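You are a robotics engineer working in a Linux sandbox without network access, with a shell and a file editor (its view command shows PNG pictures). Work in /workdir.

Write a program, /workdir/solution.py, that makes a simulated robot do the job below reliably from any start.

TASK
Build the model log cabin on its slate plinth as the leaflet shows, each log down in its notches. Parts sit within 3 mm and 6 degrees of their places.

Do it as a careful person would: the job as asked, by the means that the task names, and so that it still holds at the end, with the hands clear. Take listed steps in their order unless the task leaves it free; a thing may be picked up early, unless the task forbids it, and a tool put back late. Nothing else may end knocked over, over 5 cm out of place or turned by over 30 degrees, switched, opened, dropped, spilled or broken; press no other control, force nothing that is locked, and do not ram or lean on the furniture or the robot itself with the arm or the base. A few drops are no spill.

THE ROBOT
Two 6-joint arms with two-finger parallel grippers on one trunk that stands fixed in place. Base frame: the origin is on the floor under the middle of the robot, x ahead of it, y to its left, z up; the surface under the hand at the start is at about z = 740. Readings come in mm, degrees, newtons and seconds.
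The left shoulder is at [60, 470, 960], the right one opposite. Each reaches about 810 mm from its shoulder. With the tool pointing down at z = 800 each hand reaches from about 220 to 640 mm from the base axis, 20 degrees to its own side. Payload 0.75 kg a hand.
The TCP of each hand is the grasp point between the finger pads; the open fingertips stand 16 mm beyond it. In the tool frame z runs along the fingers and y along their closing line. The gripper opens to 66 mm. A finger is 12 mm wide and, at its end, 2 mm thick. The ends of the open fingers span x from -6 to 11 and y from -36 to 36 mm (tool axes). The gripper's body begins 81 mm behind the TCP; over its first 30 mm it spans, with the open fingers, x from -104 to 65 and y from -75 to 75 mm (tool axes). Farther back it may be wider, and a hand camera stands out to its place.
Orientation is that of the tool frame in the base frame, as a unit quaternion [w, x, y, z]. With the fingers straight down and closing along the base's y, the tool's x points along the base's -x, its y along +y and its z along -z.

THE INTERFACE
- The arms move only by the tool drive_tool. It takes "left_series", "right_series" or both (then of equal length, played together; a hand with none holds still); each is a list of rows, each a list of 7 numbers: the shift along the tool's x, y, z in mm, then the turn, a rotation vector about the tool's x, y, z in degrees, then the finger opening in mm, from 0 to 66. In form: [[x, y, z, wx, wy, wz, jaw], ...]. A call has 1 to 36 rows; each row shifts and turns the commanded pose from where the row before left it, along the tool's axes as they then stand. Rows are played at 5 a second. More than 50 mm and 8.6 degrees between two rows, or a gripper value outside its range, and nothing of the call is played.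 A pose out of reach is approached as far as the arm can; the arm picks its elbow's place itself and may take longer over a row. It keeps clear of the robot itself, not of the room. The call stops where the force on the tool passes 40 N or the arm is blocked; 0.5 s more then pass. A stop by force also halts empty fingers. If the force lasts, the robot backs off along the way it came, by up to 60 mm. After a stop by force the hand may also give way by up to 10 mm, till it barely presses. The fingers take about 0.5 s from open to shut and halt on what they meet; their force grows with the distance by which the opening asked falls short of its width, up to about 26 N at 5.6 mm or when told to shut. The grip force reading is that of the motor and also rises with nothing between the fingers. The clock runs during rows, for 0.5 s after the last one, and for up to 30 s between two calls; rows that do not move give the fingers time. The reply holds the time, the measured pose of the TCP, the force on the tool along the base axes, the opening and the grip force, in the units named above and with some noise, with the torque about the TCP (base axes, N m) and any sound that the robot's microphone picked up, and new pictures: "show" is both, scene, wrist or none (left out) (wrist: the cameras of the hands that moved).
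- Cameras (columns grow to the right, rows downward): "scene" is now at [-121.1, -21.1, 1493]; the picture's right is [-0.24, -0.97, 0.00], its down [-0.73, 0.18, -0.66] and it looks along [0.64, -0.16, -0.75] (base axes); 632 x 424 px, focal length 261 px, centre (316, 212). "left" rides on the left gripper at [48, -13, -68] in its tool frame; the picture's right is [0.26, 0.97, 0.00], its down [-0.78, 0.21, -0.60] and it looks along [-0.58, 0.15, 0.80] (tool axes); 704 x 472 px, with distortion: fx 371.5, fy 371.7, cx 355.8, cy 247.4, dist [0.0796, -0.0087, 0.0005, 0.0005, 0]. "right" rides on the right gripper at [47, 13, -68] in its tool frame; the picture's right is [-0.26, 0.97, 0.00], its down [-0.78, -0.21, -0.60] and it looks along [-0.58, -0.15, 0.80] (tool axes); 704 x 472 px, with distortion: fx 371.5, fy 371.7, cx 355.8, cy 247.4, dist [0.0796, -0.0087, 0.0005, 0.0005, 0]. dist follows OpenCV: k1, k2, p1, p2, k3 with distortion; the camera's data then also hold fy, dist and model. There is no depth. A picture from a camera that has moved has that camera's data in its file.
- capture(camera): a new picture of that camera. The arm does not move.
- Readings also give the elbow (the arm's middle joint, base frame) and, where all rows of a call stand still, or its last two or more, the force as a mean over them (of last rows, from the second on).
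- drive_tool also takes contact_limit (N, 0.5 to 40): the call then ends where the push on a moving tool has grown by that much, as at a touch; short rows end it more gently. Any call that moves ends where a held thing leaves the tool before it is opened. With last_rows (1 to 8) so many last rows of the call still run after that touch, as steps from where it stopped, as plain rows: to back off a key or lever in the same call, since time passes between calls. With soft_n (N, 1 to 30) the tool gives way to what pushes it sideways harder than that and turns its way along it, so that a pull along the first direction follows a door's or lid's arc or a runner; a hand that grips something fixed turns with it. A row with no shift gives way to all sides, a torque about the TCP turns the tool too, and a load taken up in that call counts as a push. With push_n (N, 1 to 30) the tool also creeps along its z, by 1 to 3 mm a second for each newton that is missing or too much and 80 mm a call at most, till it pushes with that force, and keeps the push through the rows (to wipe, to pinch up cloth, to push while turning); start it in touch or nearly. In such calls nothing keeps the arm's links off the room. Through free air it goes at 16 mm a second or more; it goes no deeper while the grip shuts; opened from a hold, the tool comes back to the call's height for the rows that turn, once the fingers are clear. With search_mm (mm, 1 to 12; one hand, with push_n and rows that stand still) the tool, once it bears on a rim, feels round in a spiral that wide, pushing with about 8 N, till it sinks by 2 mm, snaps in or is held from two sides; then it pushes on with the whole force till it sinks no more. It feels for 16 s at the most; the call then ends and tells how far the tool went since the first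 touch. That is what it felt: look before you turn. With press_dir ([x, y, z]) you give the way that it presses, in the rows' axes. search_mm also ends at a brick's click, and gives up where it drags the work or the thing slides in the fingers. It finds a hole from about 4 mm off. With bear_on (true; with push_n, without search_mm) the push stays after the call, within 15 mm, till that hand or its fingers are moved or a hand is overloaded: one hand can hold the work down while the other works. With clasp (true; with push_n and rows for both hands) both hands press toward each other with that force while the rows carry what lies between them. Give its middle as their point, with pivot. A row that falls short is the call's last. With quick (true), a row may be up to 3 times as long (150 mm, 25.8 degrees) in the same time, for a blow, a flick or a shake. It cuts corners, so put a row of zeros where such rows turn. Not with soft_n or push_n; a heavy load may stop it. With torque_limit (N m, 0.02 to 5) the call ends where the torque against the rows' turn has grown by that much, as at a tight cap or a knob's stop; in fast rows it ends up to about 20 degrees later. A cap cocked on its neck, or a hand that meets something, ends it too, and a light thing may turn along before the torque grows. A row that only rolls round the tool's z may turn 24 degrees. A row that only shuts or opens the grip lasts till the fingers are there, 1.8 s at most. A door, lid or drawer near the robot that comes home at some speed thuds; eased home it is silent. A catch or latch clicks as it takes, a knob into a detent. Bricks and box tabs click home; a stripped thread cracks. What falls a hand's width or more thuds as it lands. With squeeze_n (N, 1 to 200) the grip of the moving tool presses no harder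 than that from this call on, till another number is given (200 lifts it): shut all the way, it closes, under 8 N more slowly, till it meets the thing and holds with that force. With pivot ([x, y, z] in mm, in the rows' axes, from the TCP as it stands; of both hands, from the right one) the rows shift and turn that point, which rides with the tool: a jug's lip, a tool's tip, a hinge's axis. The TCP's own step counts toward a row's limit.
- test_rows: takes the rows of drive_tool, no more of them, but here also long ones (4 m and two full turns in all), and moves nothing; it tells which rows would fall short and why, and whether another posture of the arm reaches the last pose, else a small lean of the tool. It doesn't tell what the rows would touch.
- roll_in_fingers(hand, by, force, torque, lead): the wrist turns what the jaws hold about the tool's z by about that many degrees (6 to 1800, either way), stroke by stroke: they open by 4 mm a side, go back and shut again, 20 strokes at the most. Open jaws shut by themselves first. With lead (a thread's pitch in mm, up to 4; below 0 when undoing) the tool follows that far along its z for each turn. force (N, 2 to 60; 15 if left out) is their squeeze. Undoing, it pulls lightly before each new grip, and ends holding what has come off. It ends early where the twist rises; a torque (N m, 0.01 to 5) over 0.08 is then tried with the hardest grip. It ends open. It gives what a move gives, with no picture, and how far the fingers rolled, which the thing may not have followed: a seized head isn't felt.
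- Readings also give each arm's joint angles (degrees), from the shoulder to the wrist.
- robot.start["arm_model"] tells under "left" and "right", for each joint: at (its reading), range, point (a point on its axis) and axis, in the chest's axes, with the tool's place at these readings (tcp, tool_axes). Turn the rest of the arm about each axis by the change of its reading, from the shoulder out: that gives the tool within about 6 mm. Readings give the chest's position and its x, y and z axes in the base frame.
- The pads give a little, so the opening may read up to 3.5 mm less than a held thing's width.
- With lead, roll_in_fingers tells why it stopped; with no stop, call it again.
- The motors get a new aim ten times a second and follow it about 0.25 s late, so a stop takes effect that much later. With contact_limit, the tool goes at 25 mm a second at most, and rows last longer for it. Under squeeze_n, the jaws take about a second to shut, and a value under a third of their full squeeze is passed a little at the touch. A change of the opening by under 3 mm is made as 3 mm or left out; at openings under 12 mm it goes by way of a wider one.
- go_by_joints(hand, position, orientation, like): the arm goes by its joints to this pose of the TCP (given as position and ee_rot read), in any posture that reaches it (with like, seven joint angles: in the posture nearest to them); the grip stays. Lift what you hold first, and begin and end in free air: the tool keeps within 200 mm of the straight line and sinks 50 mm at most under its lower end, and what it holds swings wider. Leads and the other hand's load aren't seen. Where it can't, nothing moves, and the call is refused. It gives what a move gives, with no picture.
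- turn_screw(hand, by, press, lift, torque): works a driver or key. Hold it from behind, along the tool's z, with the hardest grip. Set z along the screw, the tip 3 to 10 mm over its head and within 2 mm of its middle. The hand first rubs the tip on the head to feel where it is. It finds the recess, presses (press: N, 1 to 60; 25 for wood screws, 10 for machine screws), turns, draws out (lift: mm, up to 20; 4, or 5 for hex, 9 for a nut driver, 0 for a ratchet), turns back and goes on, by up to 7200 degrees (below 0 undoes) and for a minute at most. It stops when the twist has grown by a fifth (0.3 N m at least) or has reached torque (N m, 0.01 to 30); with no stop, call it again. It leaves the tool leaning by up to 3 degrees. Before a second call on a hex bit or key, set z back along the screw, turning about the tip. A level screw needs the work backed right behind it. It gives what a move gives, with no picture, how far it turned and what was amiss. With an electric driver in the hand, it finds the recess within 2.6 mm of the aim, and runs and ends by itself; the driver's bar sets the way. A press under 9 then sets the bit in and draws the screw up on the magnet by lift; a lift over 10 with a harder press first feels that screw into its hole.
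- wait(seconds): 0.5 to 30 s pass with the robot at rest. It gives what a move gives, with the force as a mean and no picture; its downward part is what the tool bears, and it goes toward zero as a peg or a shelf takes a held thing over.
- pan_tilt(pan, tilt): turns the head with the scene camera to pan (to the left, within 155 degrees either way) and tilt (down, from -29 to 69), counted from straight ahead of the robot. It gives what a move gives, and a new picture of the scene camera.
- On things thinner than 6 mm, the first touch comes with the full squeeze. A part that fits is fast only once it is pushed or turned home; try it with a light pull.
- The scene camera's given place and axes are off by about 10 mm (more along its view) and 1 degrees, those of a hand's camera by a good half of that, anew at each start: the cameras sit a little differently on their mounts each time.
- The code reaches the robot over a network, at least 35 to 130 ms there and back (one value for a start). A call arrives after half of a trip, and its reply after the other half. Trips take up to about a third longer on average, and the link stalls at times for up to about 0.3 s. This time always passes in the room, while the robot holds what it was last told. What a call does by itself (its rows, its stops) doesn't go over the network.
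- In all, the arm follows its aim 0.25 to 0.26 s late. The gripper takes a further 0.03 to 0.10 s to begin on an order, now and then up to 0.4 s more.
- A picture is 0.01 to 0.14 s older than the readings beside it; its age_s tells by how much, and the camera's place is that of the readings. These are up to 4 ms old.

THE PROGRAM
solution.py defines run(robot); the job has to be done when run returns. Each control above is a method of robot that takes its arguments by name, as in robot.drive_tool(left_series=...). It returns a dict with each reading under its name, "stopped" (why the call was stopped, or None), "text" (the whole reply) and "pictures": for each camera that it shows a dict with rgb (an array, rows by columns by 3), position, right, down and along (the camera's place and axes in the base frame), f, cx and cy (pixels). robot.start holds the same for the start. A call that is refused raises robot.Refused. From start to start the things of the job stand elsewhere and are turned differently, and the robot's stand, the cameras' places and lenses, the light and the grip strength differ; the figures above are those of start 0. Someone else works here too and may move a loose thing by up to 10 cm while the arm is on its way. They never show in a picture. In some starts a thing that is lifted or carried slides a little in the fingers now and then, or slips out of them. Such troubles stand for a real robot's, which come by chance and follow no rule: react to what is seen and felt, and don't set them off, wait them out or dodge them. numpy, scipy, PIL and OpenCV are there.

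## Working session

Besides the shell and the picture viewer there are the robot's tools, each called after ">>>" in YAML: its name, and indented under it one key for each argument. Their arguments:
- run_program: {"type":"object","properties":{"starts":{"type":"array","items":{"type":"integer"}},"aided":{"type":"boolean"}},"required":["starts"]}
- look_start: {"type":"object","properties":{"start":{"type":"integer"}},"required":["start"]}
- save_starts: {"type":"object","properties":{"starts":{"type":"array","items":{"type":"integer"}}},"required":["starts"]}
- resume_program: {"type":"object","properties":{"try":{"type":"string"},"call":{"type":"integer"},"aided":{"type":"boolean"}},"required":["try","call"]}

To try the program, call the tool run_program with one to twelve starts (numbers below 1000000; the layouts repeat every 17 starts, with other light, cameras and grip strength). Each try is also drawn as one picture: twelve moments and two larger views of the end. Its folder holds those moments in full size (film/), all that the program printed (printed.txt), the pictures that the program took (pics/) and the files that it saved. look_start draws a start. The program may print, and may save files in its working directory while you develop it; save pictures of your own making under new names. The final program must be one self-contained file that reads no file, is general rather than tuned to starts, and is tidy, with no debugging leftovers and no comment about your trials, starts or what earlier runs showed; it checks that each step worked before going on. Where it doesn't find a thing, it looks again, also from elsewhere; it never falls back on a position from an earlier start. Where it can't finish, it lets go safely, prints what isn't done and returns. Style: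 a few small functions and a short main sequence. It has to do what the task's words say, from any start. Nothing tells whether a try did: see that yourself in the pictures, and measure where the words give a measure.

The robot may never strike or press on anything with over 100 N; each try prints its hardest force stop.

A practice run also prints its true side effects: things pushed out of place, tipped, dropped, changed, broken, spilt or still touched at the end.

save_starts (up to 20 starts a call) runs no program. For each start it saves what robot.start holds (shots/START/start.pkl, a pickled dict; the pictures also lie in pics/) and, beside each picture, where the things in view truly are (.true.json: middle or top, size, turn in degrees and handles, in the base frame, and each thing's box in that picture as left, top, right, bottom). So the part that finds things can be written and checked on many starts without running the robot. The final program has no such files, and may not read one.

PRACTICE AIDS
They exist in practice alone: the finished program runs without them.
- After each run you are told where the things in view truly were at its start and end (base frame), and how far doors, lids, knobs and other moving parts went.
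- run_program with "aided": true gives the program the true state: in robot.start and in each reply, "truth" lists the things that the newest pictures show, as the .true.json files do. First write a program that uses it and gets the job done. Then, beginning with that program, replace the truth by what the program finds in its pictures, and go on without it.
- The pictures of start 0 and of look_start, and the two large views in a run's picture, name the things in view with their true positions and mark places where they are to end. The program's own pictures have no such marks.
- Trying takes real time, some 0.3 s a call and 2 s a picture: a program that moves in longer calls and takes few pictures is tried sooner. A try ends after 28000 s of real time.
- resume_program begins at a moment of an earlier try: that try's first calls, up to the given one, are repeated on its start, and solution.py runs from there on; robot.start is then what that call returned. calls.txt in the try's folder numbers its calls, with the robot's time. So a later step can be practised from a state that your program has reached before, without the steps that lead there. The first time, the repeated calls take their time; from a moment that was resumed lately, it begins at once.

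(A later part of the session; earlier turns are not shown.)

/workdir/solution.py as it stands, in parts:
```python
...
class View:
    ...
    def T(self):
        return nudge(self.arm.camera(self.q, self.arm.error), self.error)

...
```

>>> run_program:
  starts: [200,201,202,203,204,205,206,207,208]
  aided: false

```text
start 200: the program ran to its end; ended at 2042 s after 1558 calls; force stops 0; side effects: none; picture: runs/043_start200/film.png
truly, at the start (base frame, mm): cabin plinth middle [398.0, -229.0, 757.0], turned -91.0 degrees; short log middle [230.0, -438.0, 759.0], turned -90.0 degrees; long log middle [210.0, 176.0, 759.0], turned -91.0 degrees; short log middle [282.0, -438.0, 759.0], turned -90.0 degrees; long log middle [263.0, 218.0, 759.0], turned 100.0 degrees; short log middle [334.0, -438.0, 759.0], turned -90.0 degrees; long log middle [314.0, 174.0, 759.0], turned -91.0 degrees; short log middle [386.0, -438.0, 759.0], turned -90.0 degrees; long log middle [366.0, 173.0, 759.0], turned -91.0 degrees; short log middle [438.0, -438.0, 759.0], turned -90.0 degrees; long log middle [418.0, 172.0, 759.0], turned -91.0 degrees; short log middle [490.0, -438.0, 759.0], turned -90.0 degrees; long log middle [470.0, 171.0, 759.0], turned -91.0 degrees; gable middle [230.0, -592.0, 772.0], turned -90.0 degrees; gable middle [282.0, -592.0, 772.0], turned -90.0 degrees; long log middle [381.0, 50.0, 759.0], turned 172.0 degrees
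truly, at the end (base frame, mm): cabin plinth middle [398.0, -229.0, 757.0], turned -91.0 degrees; short log middle [412.0, -171.0, 806.0], turned 179.0 degrees; long log middle [411.0, -230.0, 851.0], turned 89.0 degrees; short log middle [409.0, -286.0, 806.0], turned 179.0 degrees; long log middle [450.0, -230.0, 816.0], turned 89.0 degrees; short log middle [412.0, -171.0, 787.0], turned 178.0 degrees; long log middle [370.0, -228.0, 777.0], turned -92.0 degrees; short log middle [409.0, -287.0, 787.0], turned 178.0 degrees; long log middle [451.0, -230.0, 797.0], turned -92.0 degrees; short log middle [408.0, -288.0, 767.0], turned 179.0 degrees; long log middle [371.0, -228.0, 797.0], turned 88.0 degrees; short log middle [412.0, -171.0, 767.0], turned 179.0 degrees; long log middle [370.0, -228.0, 816.0], turned 89.0 degrees; gable middle [412.0, -171.0, 839.0], turned -2.0 degrees; long log middle [450.0, -230.0, 777.0], turned -92.0 degrees; toy door middle [351.0, -228.0, 786.0], turned -91.0 degrees
The cabin is built.

start 201: the program ran to its end; ended at 2358 s after 1715 calls; force stops 0; side effects: none; picture: runs/043_start201/film.png
truly, at the start (base frame, mm): cabin plinth middle [427.0, -117.0, 757.0], turned -88.0 degrees; short log middle [271.0, -355.0, 759.0], turned -86.0 degrees; long log middle [274.0, 250.0, 759.0], turned -87.0 degrees; short log middle [322.0, -352.0, 759.0], turned -86.0 degrees; long log middle [326.0, 253.0, 759.0], turned -87.0 degrees; short log middle [374.0, -348.0, 759.0], turned -86.0 degrees; long log middle [378.0, 256.0, 759.0], turned -87.0 degrees; short log middle [426.0, -344.0, 759.0], turned -86.0 degrees; long log middle [430.0, 259.0, 759.0], turned -87.0 degrees; short log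 middle [478.0, -341.0, 759.0], turned -86.0 degrees; long log middle [482.0, 262.0, 759.0], turned -87.0 degrees; short log middle [530.0, -337.0, 759.0], turned -86.0 degrees; long log middle [575.0, 265.0, 757.0], turned -57.0 degrees; gable middle [281.0, -509.0, 772.0], turned -86.0 degrees; gable middle [333.0, -505.0, 772.0], turned -86.0 degrees; long log middle [492.0, 134.0, 759.0], turned 1.0 degrees
truly, at the end (base frame, mm): cabin plinth middle [427.0, -117.0, 757.0], turned -88.0 degrees; long log middle [479.0, -115.0, 777.0], turned 92.0 degrees; long log middle [479.0, -115.0, 797.0], turned -88.0 degrees; short log middle [441.0, -175.0, 767.0], turned -179.0 degrees; long log middle [399.0, -118.0, 777.0], turned -88.0 degrees; short log middle [441.0, -174.0, 787.0], turned -178.0 degrees; long log middle [479.0, -116.0, 816.0], turned 92.0 degrees; short log middle [438.0, -59.0, 787.0], turned -178.0 degrees; long log middle [400.0, -118.0, 797.0], turned -88.0 degrees; short log middle [437.0, -59.0, 767.0], turned -178.0 degrees; toy door middle [380.0, -119.0, 786.0], turned -88.0 degrees; cabin roof middle [439.0, -117.0, 857.0], turned -88.0 degrees; toy chimney middle [441.0, -169.0, 899.0], turned 92.0 degrees; toy flagpole middle [352.0, -23.0, 823.0], turned -140.0 degrees; short log board middle [406.0, -423.0, 744.0], turned -86.0 degrees; long log board middle [407.0, 198.0, 754.0], turned -87.0 degrees
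Trouble: the long log is not where it was
The cabin is built.

start 202: the program ran to its end; ended at 2103 s after 1596 calls; force stops 0; side effects: none; picture: runs/043_start202/film.png
truly, at the start (base frame, mm): cabin plinth middle [382.0, -184.0, 757.0], turned 6.0 degrees; short log middle [280.0, -438.0, 759.0], turned -90.0 degrees; long log middle [272.0, 145.0, 759.0], turned -87.0 degrees; short log middle [332.0, -438.0, 759.0], turned -90.0 degrees; long log middle [324.0, 148.0, 759.0], turned -87.0 degrees; short log middle [384.0, -438.0, 759.0], turned -90.0 degrees; long log middle [376.0, 150.0, 759.0], turned -87.0 degrees; short log middle [436.0, -438.0, 759.0], turned -90.0 degrees; long log middle [427.0, 153.0, 759.0], turned -87.0 degrees; short log middle [488.0, -438.0, 759.0], turned -90.0 degrees; long log middle [479.0, 155.0, 759.0], turned -87.0 degrees; short log middle [540.0, -438.0, 759.0], turned -90.0 degrees; long log middle [564.0, 161.0, 758.0], turned 126.0 degrees; gable middle [280.0, -592.0, 772.0], turned -90.0 degrees; gable middle [332.0, -592.0, 772.0], turned -90.0 degrees; long log middle [461.0, 41.0, 759.0], turned -3.0 degrees
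truly, at the end (base frame, mm): cabin plinth middle [382.0, -184.0, 757.0], turned 6.0 degrees; short log middle [322.0, -179.0, 806.0], turned -84.0 degrees; long log middle [376.0, -133.0, 777.0], turned -174.0 degrees; long log middle [385.0, -212.0, 777.0], turned -174.0 degrees; long log middle [376.0, -133.0, 797.0], turned -174.0 degrees; short log middle [323.0, -178.0, 767.0], turned -84.0 degrees; long log middle [376.0, -132.0, 816.0], turned 6.0 degrees; long log middle [384.0, -212.0, 816.0], turned -174.0 degrees; short log middle [322.0, -178.0, 787.0], turned -84.0 degrees; long log middle [380.0, -172.0, 851.0], turned -174.0 degrees; gable middle [322.0, -178.0, 839.0], turned 96.0 degrees; long log middle [384.0, -213.0, 797.0], turned 6.0 degrees; cabin roof middle [380.0, -172.0, 857.0], turned 6.0 degrees; toy chimney middle [432.0, -167.0, 899.0], turned -173.0 degrees; toy flagpole middle [293.0, -266.0, 823.0], turned -46.0 degrees; short log board middle [410.0, -515.0, 744.0], turned -90.0 degrees
The cabin is built.

start 203: the program ran to its end; ended at 2288 s after 1709 calls; force stops 0; side effects: none; picture: runs/043_start203/film.png
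truly, at the start (base frame, mm): cabin plinth middle [447.0, -215.0, 757.0], turned -97.0 degrees; short log middle [278.0, -434.0, 759.0], turned -94.0 degrees; long log middle [270.0, 148.0, 759.0], turned -87.0 degrees; short log middle [330.0, -437.0, 759.0], turned -94.0 degrees; long log middle [322.0, 150.0, 759.0], turned -87.0 degrees; short log middle [382.0, -441.0, 759.0], turned -94.0 degrees; long log middle [374.0, 152.0, 759.0], turned -87.0 degrees; short log middle [434.0, -444.0, 759.0], turned -94.0 degrees; long log middle [426.0, 155.0, 759.0], turned -87.0 degrees; short log middle [486.0, -447.0, 759.0], turned -94.0 degrees; long log middle [478.0, 157.0, 759.0], turned -87.0 degrees; short log middle [538.0, -450.0, 759.0], turned -94.0 degrees; long log middle [530.0, 159.0, 759.0], turned -87.0 degrees; gable middle [269.0, -588.0, 772.0], turned -94.0 degrees; gable middle [320.0, -591.0, 772.0], turned -94.0 degrees; long log middle [405.0, 32.0, 759.0], turned 3.0 degrees
truly, at the end (base frame, mm): cabin plinth middle [447.0, -214.0, 757.0], turned -97.0 degrees; short log middle [466.0, -157.0, 806.0], turned 173.0 degrees; long log middle [419.0, -210.0, 777.0], turned -97.0 degrees; short log middle [452.0, -272.0, 806.0], turned 173.0 degrees; long log middle [498.0, -219.0, 797.0], turned -97.0 degrees; short log middle [452.0, -272.0, 767.0], turned 174.0 degrees; long log middle [418.0, -210.0, 797.0], turned -97.0 degrees; short log middle [466.0, -158.0, 767.0], turned 173.0 degrees; long log middle [499.0, -219.0, 816.0], turned -96.0 degrees; short log middle [452.0, -273.0, 787.0], turned 173.0 degrees; long log middle [419.0, -211.0, 816.0], turned 84.0 degrees; short log middle [466.0, -157.0, 787.0], turned 173.0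 degrees; gable middle [466.0, -158.0, 839.0], turned 174.0 degrees; long log middle [498.0, -219.0, 777.0], turned 83.0 degrees; toy door middle [400.0, -208.0, 786.0], turned -97.0 degrees; cabin roof middle [459.0, -215.0, 857.0], turned -97.0 degrees
Trouble: the right hand lost its part
The cabin is built.

start 204: the program ran to its end; ended at 2730 s after 1911 calls; force stops 0; side effects: none; picture: runs/043_start204/film.png
truly, at the start (base frame, mm): cabin plinth middle [436.0, -211.0, 757.0], turned -85.0 degrees; short log middle [278.0, -443.0, 759.0], turned -92.0 degrees; long log middle [269.0, 149.0, 759.0], turned -89.0 degrees; short log middle [330.0, -445.0, 759.0], turned -92.0 degrees; long log middle [323.0, 109.0, 759.0], turned 80.0 degrees; short log middle [382.0, -447.0, 759.0], turned -92.0 degrees; long log middle [373.0, 150.0, 759.0], turned -89.0 degrees; short log middle [433.0, -450.0, 759.0], turned -92.0 degrees; long log middle [425.0, 150.0, 759.0], turned -89.0 degrees; short log middle [485.0, -452.0, 759.0], turned -92.0 degrees; long log middle [477.0, 151.0, 759.0], turned -89.0 degrees; short log middle [537.0, -454.0, 759.0], turned -92.0 degrees; long log middle [529.0, 151.0, 759.0], turned -89.0 degrees; gable middle [271.0, -597.0, 772.0], turned -92.0 degrees; gable middle [323.0, -599.0, 772.0], turned -92.0 degrees; long log middle [475.0, 32.0, 759.0], turned -177.0 degrees
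truly, at the end (base frame, mm): cabin plinth middle [436.0, -211.0, 757.0], turned -85.0 degrees; short log middle [443.0, -153.0, 806.0], turned -175.0 degrees; long log middle [408.0, -213.0, 777.0], turned -85.0 degrees; long log middle [488.0, -206.0, 777.0], turned 95.0 degrees; short log middle [443.0, -152.0, 767.0], turned -174.0 degrees; long log middle [488.0, -207.0, 797.0], turned -85.0 degrees; short log middle [454.0, -268.0, 767.0], turned -175.0 degrees; long log middle [408.0, -214.0, 797.0], turned 95.0 degrees; long log middle [487.0, -207.0, 816.0], turned -84.0 degrees; short log middle [443.0, -153.0, 787.0], turned -175.0 degrees; long log middle [408.0, -214.0, 816.0], turned 95.0 degrees; gable middle [443.0, -153.0, 839.0], turned -175.0 degrees; long log middle [449.0, -212.0, 851.0], turned 96.0 degrees; toy door middle [390.0, -216.0, 786.0], turned -84.0 degrees; cabin roof middle [449.0, -211.0, 857.0], turned -85.0 degrees; toy chimney middle [453.0, -263.0, 899.0], turned -174.0 degrees
Trouble: the right hand lost its part
Trouble: the roof is not where it was
The cabin is built.

start 205: the program ran to its end; ended at 2138 s after 1568 calls; force stops 0; side effects: none; picture: runs/043_start205/film.png
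truly, at the start (base frame, mm): cabin plinth middle [416.0, -189.0, 757.0], turned -5.0 degrees; short log middle [270.0, -458.0, 759.0], turned -88.0 degrees; long log middle [261.0, 145.0, 759.0], turned -85.0 degrees; short log middle [322.0, -456.0, 759.0], turned -88.0 degrees; long log middle [313.0, 149.0, 759.0], turned -85.0 degrees; short log middle [374.0, -455.0, 759.0], turned -88.0 degrees; long log middle [365.0, 154.0, 759.0], turned -85.0 degrees; short log middle [426.0, -453.0, 759.0], turned -88.0 degrees; long log middle [417.0, 159.0, 759.0], turned -85.0 degrees; short log middle [478.0, -451.0, 759.0], turned -88.0 degrees; long log middle [468.0, 164.0, 759.0], turned -85.0 degrees; short log middle [530.0, -449.0, 759.0], turned -88.0 degrees; long log middle [520.0, 168.0, 759.0], turned -85.0 degrees; gable middle [276.0, -612.0, 772.0], turned -88.0 degrees; gable middle [327.0, -610.0, 772.0], turned -88.0 degrees; long log middle [402.0, 35.0, 759.0], turned 5.0 degrees
truly, at the end (base frame, mm): cabin plinth middle [416.0, -189.0, 757.0], turned -5.0 degrees; short log middle [359.0, -173.0, 806.0], turned 85.0 degrees; long log middle [419.0, -137.0, 777.0], turned 175.0 degrees; short log middle [475.0, -182.0, 806.0], turned 85.0 degrees; long log middle [420.0, -138.0, 797.0], turned 175.0 degrees; short log middle [359.0, -172.0, 787.0], turned 85.0 degrees; long log middle [413.0, -217.0, 797.0], turned 175.0 degrees; short log middle [473.0, -182.0, 787.0], turned 85.0 degrees; short log middle [359.0, -172.0, 767.0], turned 85.0 degrees; long log middle [413.0, -217.0, 816.0], turned -5.0 degrees; short log middle [474.0, -181.0, 767.0], turned 85.0 degrees; gable middle [359.0, -172.0, 839.0], turned -95.0 degrees;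 long log middle [412.0, -217.0, 777.0], turned -5.0 degrees; cabin roof middle [416.0, -177.0, 857.0], turned -5.0 degrees; toy chimney middle [468.0, -182.0, 899.0], turned -5.0 degrees; toy flagpole middle [314.0, -253.0, 823.0], turned -57.0 degrees
The cabin is built.

start 206: the program ran to its end; ended at 2087 s after 1523 calls; force stops 0; side effects: none; picture: runs/043_start206/film.png
truly, at the start (base frame, mm): cabin plinth middle [451.0, -311.0, 757.0], turned 174.0 degrees; short log middle [328.0, -549.0, 759.0], turned -93.0 degrees; long log middle [321.0, 83.0, 759.0], turned -97.0 degrees; short log middle [379.0, -551.0, 759.0], turned -93.0 degrees; long log middle [372.0, 77.0, 759.0], turned -97.0 degrees; short log middle [431.0, -554.0, 759.0], turned -93.0 degrees; long log middle [424.0, 71.0, 759.0], turned -97.0 degrees; short log middle [483.0, -556.0, 759.0], turned -93.0 degrees; long log middle [476.0, 65.0, 759.0], turned -97.0 degrees; short log middle [535.0, -559.0, 759.0], turned -93.0 degrees; long log middle [527.0, 59.0, 759.0], turned -97.0 degrees; short log middle [587.0, -562.0, 759.0], turned -93.0 degrees; long log middle [579.0, 53.0, 759.0], turned -97.0 degrees; gable middle [320.0, -702.0, 772.0], turned -93.0 degrees; gable middle [372.0, -705.0, 772.0], turned -93.0 degrees; long log middle [436.0, -53.0, 759.0], turned -7.0 degrees
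truly, at the end (base frame, mm): cabin plinth middle [451.0, -311.0, 757.0], turned 174.0 degrees; short log middle [507.0, -328.0, 806.0], turned 84.0 degrees; long log middle [453.0, -283.0, 777.0], turned 174.0 degrees; short log middle [392.0, -317.0, 767.0], turned 85.0 degrees; long log middle [445.0, -363.0, 797.0], turned 174.0 degrees; short log middle [507.0, -329.0, 767.0], turned 85.0 degrees; long log middle [453.0, -284.0, 797.0], turned 174.0 degrees; short log middle [392.0, -317.0, 787.0], turned 84.0 degrees; long log middle [446.0, -363.0, 816.0], turned 174.0 degrees; short log middle [507.0, -329.0, 787.0], turned 84.0 degrees; long log middle [454.0, -283.0, 816.0], turned 174.0 degrees; short log middle [391.0, -317.0, 806.0], turned 84.0 degrees; gable middle [393.0, -318.0, 839.0], turned 84.0 degrees; gable middle [508.0, -330.0, 839.0], turned -96.0 degrees; long log middle [445.0, -363.0, 777.0], turned -6.0 degrees; toy door middle [455.0, -265.0, 786.0], turned -6.0 degrees
The cabin is built.

start 207: the program ran to its end; ended at 1927 s after 1495 calls; force stops 0; side effects: none; picture: runs/043_start207/film.png
truly, at the start (base frame, mm): cabin plinth middle [379.0, -323.0, 757.0], turned -91.0 degrees; short log middle [227.0, -555.0, 759.0], turned -92.0 degrees; long log middle [225.0, 40.0, 759.0], turned -89.0 degrees; short log middle [279.0, -556.0, 759.0], turned -92.0 degrees; long log middle [277.0, 42.0, 759.0], turned -89.0 degrees; short log middle [331.0, -558.0, 759.0], turned -92.0 degrees; long log middle [332.0, 24.0, 759.0], turned 99.0 degrees; short log middle [383.0, -559.0, 759.0], turned -92.0 degrees; long log middle [381.0, 44.0, 759.0], turned -89.0 degrees; short log middle [435.0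, -561.0, 759.0], turned -92.0 degrees; long log middle [433.0, 45.0, 759.0], turned -89.0 degrees; short log middle [487.0, -562.0, 759.0], turned -92.0 degrees; long log middle [537.0, 58.0, 750.0], turned 92.0 degrees; gable middle [223.0, -709.0, 772.0], turned -92.0 degrees; gable middle [275.0, -710.0, 772.0], turned -92.0 degrees; long log middle [358.0, -79.0, 759.0], turned 1.0 degrees
truly, at the end (base frame, mm): cabin plinth middle [379.0, -323.0, 757.0], turned -91.0 degrees; short log middle [393.0, -266.0, 806.0], turned 179.0 degrees; long log middle [351.0, -322.0, 797.0], turned -91.0 degrees; short log middle [390.0, -381.0, 806.0], turned -2.0 degrees; long log middle [431.0, -325.0, 777.0], turned -91.0 degrees; short log middle [393.0, -265.0, 787.0], turned -2.0 degrees; long log middle [351.0, -322.0, 777.0], turned 88.0 degrees; short log middle [389.0, -381.0, 767.0], turned -1.0 degrees; long log middle [431.0, -324.0, 816.0], turned -92.0 degrees; short log middle [392.0, -265.0, 767.0], turned -2.0 degrees; long log middle [351.0, -323.0, 816.0], turned -91.0 degrees; short log middle [389.0, -381.0, 787.0], turned -2.0 degrees; long log middle [391.0, -324.0, 851.0], turned 88.0 degrees; gable middle [393.0, -266.0, 839.0], turned -1.0 degrees; long log middle [431.0, -325.0, 797.0], turned 88.0 degrees; toy door middle [333.0, -322.0, 786.0], turned 89.0 degrees
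The cabin is built.

start 208: the program ran to its end; ended at 2440 s after 1741 calls; force stops 0; side effects: none; picture: runs/043_start208/film.png
truly, at the start (base frame, mm): cabin plinth middle [431.0, -220.0, 757.0], turned -89.0 degrees; short log middle [280.0, -438.0, 759.0], turned -90.0 degrees; long log middle [270.0, 191.0, 759.0], turned -92.0 degrees; short log middle [332.0, -438.0, 759.0], turned -90.0 degrees; long log middle [322.0, 189.0, 759.0], turned -92.0 degrees; short log middle [384.0, -438.0, 759.0], turned -90.0 degrees; long log middle [374.0, 187.0, 759.0], turned -92.0 degrees; short log middle [436.0, -438.0, 759.0], turned -90.0 degrees; long log middle [426.0, 185.0, 759.0], turned -92.0 degrees; short log middle [488.0, -438.0, 759.0], turned -90.0 degrees; long log middle [478.0, 183.0, 759.0], turned -92.0 degrees; short log middle [540.0, -438.0, 759.0], turned -90.0 degrees; long log middle [565.0, 228.0, 758.0], turned -71.0 degrees; gable middle [280.0, -592.0, 772.0], turned -90.0 degrees; gable middle [332.0, -592.0, 772.0], turned -90.0 degrees; long log middle [395.0, 64.0, 759.0], turned -2.0 degrees
truly, at the end (base frame, mm): cabin plinth middle [431.0, -220.0, 757.0], turned -89.0 degrees; short log middle [441.0, -162.0, 806.0], turned -179.0 degrees; long log middle [403.0, -220.0, 777.0], turned -89.0 degrees; long log middle [482.0, -219.0, 797.0], turned -89.0 degrees; short log middle [444.0, -277.0, 767.0], turned -179.0 degrees; long log middle [402.0, -220.0, 797.0], turned 91.0 degrees; short log middle [442.0, -162.0, 767.0], turned -179.0 degrees; long log middle [483.0, -218.0, 816.0], turned 91.0 degrees; short log middle [444.0, -277.0, 787.0], turned -179.0 degrees; long log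 middle [403.0, -220.0, 816.0], turned 91.0 degrees; short log middle [442.0, -161.0, 787.0], turned -179.0 degrees; long log middle [444.0, -220.0, 851.0], turned 91.0 degrees; gable middle [442.0, -162.0, 839.0], turned 1.0 degrees; gable middle [445.0, -278.0, 839.0], turned 1.0 degrees; long log middle [483.0, -219.0, 777.0], turned 91.0 degrees; toy door middle [385.0, -221.0, 786.0], turned -89.0 degrees
Trouble: the right hand lost its part
The cabin is built.
```

```bash
cd /workdir; md5sum solution.py dev/final_043.py; ls runs/043_start200 runs/043_start200/film; ls runs/043_start200/pics | tail -8; ls runs/043_start200/pics | wc -l
cat > dev/ends.txt <<'E'
200 P 398 -229 757 -91; S 412 -171 806 179; L 411 -230 851 89; S 409 -286 806 179; L 450 -230 816 89; S 412 -171 787 178; L 370 -228 777 -92; S 409 -287 787 178; L 451 -230 797 -92; S 408 -288 767 179; L 371 -228 797 88; S 412 -171 767 179; L 370 -228 816 89; G 412 -171 839 -2; L 450 -230 777 -92; D 351 -228 786 -91
201 P 427 -117 757 -88; L 479 -115 777 92; L 479 -115 797 -88; S 441 -175 767 -179; L 399 -118 777 -88; S 441 -174 787 -178; L 479 -116 816 92; S 438 -59 787 -178; L 400 -118 797 -88; S 437 -59 767 -178; D 380 -119 786 -88; R 439 -117 857 -88; C 441 -169 899 92; F 352 -23 823 -140
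202 P 382 -184 757 6; S 322 -179 806 -84; L 376 -133 777 -174; L 385 -212 777 -174; L 376 -133 797 -174; S 323 -178 767 -84; L 376 -132 816 6; L 384 -212 816 -174; S 322 -178 787 -84; L 380 -172 851 -174; G 322 -178 839 96; L 384 -213 797 6; R 380 -172 857 6; C 432 -167 899 -173; F 293 -266 823 -46
203 P 447 -214 757 -97; S 466 -157 806 173; L 419 -210 777 -97; S 452 -272 806 173; L 498 -219 797 -97; S 452 -272 767 174; L 418 -210 797 -97; S 466 -158 767 173; L 499 -219 816 -96; S 452 -273 787 173; L 419 -211 816 84; S 466 -157 787 173; G 466 -158 839 174; L 498 -219 777 83; D 400 -208 786 -97; R 459 -215 857 -97
204 P 436 -211 757 -85; S 443 -153 806 -175; L 408 -213 777 -85; L 488 -206 777 95; S 443 -152 767 -174; L 488 -207 797 -85; S 454 -268 767 -175; L 408 -214 797 95; L 487 -207 816 -84; S 443 -153 787 -175; L 408 -214 816 95; G 443 -153 839 -175; L 449 -212 851 96; D 390 -216 786 -84; R 449 -211 857 -85; C 453 -263 899 -174
205 P 416 -189 757 -5; S 359 -173 806 85; L 419 -137 777 175; S 475 -182 806 85; L 420 -138 797 175; S 359 -172 787 85; L 413 -217 797 175; S 473 -182 787 85; S 359 -172 767 85; L 413 -217 816 -5; S 474 -181 767 85; G 359 -172 839 -95; L 412 -217 777 -5; R 416 -177 857 -5; C 468 -182 899 -5; F 314 -253 823 -57
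206 P 451 -311 757 174; S 507 -328 806 84; L 453 -283 777 174; S 392 -317 767 85; L 445 -363 797 174; S 507 -329 767 85; L 453 -284 797 174; S 392 -317 787 84; L 446 -363 816 174; S 507 -329 787 84; L 454 -283 816 174; S 391 -317 806 84; G 393 -318 839 84; G 508 -330 839 -96; L 445 -363 777 -6; D 455 -265 786 -6
207 P 379 -323 757 -91; S 393 -266 806 179; L 351 -322 797 -91; S 390 -381 806 -2; L 431 -325 777 -91; S 393 -265 787 -2; L 351 -322 777 88; S 389 -381 767 -1; L 431 -324 816 -92; S 392 -265 767 -2; L 351 -323 816 -91; S 389 -381 787 -2; L 391 -324 851 88; G 393 -266 839 -1; L 431 -325 797 88; D 333 -322 786 89
208 P 431 -220 757 -89; S 441 -162 806 -179; L 403 -220 777 -89; L 482 -219 797 -89; S 444 -277 767 -179; L 402 -220 797 91; S 442 -162 767 -179; L 483 -218 816 91; S 444 -277 787 -179; L 403 -220 816 91; S 442 -161 787 -179; L 444 -220 851 91; G 442 -162 839 1; G 445 -278 839 1; L 483 -219 777 91; D 385 -221 786 -89
E
cat > dev/ends.py <<'E'
import numpy as np
seats=[]
for c in range(1,7):
    for s in (1,-1): seats.append(('S',58*s,0,756.65+9.95*c,90,180) if c%2 else ('L',0,40.15*s,756.65+9.95*c,0,180))
seats+=[('D',0,-58.7,786,0,180),('G',58,0,839.4,90,180),('G',-58,0,839.4,90,180),('L',0,0,851,0,180),('R',0,0,857.4,0,360),('C',52,0,899.6,0,90),('F',-97.1,-84.4,823,0,1)]
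for l in open('/workdir/dev/ends.txt'):
    n,rest=l.split(' ',1);T=[t.split() for t in rest.split(';')];T=[(t[0],*map(float,t[1:])) for t in T]
    _,px,py,_,yaw=T[0];a=np.radians(yaw);R=np.array([[np.cos(a),np.sin(a),0],[-np.sin(a),np.cos(a),0],[0,0,1]]);out={}
    for k,x,y,z,w in T[1:]:
        e,i=min((np.linalg.norm(R@[x-px,y-py,z]-[s[1],s[2]+12.3,s[3]]),i) for i,s in enumerate(seats) if s[0]==k)
        p=seats[i][5];assert i not in out;out[i]=e,abs((w-yaw-seats[i][4]+p/2)%p-p/2)
    print(n,' '.join('%.1f'%out[i][0] if i in out else ' - ' for i in range(19)),'| max %.1f mm, %d deg'%tuple(np.max(list(out.values()),0)))
E
python dev/ends.py
```

```text
027b40b9717336a5cd357a51017611b7  solution.py
027b40b9717336a5cd357a51017611b7  dev/final_043.py
runs/043_start200:
calls.txt
film
film.png
pics
printed.txt
solution.py

runs/043_start200/film:
00_0s.png
01_53s.png
02_113s.png
03_166s.png
04_310s.png
05_482s.png
06_741s.png
07_962s.png
08_1185s.png
09_1385s.png
10_1707s.png
11_2042s.png
963_left.json
963_left.png
964_right.json
964_right.png
990_left.json
990_left.png
991_right.json
991_right.png
408
200 1.6 0.8 0.6 0.7 0.6 0.9 0.8 1.1 1.3 0.8 0.6 0.6 0.6  -  0.8 1.1  -   -   -  | max 1.6 mm, 1 deg
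201 0.7 0.6 0.6 0.5 0.8 1.0 0.7 1.0  -   -  1.0  -  0.7  -   -   -  0.7 0.8 0.7 | max 1.0 mm, 1 deg
202  -  0.4 1.3 0.5  -  1.2 1.4 1.7  -  1.6 0.6 1.0  -   -  1.1 0.8 0.9 1.0 0.1 | max 1.7 mm, 1 deg
203 1.1 0.5 1.8 0.8 0.5 1.1 1.8 1.6 1.1 1.1 1.4 0.6 1.0  -  0.5  -  0.7  -   -  | max 1.8 mm, 1 deg
204 0.9 0.5 0.7 0.7  -  1.0 0.8 0.8  -  1.0 1.4 0.7 1.0  -  1.0 2.2 1.4 1.4  -  | max 2.2 mm, 1 deg
205 1.2 0.6 1.7 1.7 1.9 0.7 1.5 0.8 0.5 1.4  -  0.7  -   -  0.6  -  1.2 1.3 1.2 | max 1.9 mm, 0 deg
206 0.4 0.6 0.7 1.1 0.5 0.7 0.8 1.3 1.1 1.4 0.6 0.5 0.9 1.3 1.0  -   -   -   -  | max 1.4 mm, 1 deg
207 1.4 0.6 1.3 0.7 1.4 0.9 1.3 0.8 0.5 1.1 0.6 0.6 0.4  -  1.1 0.8  -   -   -  | max 1.4 mm, 1 deg
208 0.9 0.5 0.6 0.7 1.0 1.0 1.5 1.4  -  1.4 1.2 0.6 0.4 0.8 0.5 0.7  -   -   -  | max 1.5 mm, 0 deg
```

```bash
cd /workdir; cat > dev/endpics.py <<'E'
import sys,glob,cv2,numpy as np,os
rows=[]
for d in sorted(glob.glob('/workdir/runs/%s*'%sys.argv[1])):
    P=sorted(glob.glob(d+'/pics/*.png'),key=lambda f:int(os.path.basename(f).split('_')[0]))
    ims=[cv2.imread(sorted(glob.glob(d+'/film/*.png'))[-1])]+[cv2.imread(f) for f in (P[-9],P[-3],P[-2],P[-1])]
    r=np.hstack([cv2.resize(i,(352,236),interpolation=cv2.INTER_AREA) for i in ims]);cv2.putText(r,d[-3:],(4,20),0,.7,(0,0,255),2);rows.append(r)
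cv2.imwrite('/tmp/end_a.png',np.vstack(rows[:5]));cv2.imwrite('/tmp/end_b.png',np.vstack(rows[5:]))
E
python dev/endpics.py 043
```

```text
(no output)
```

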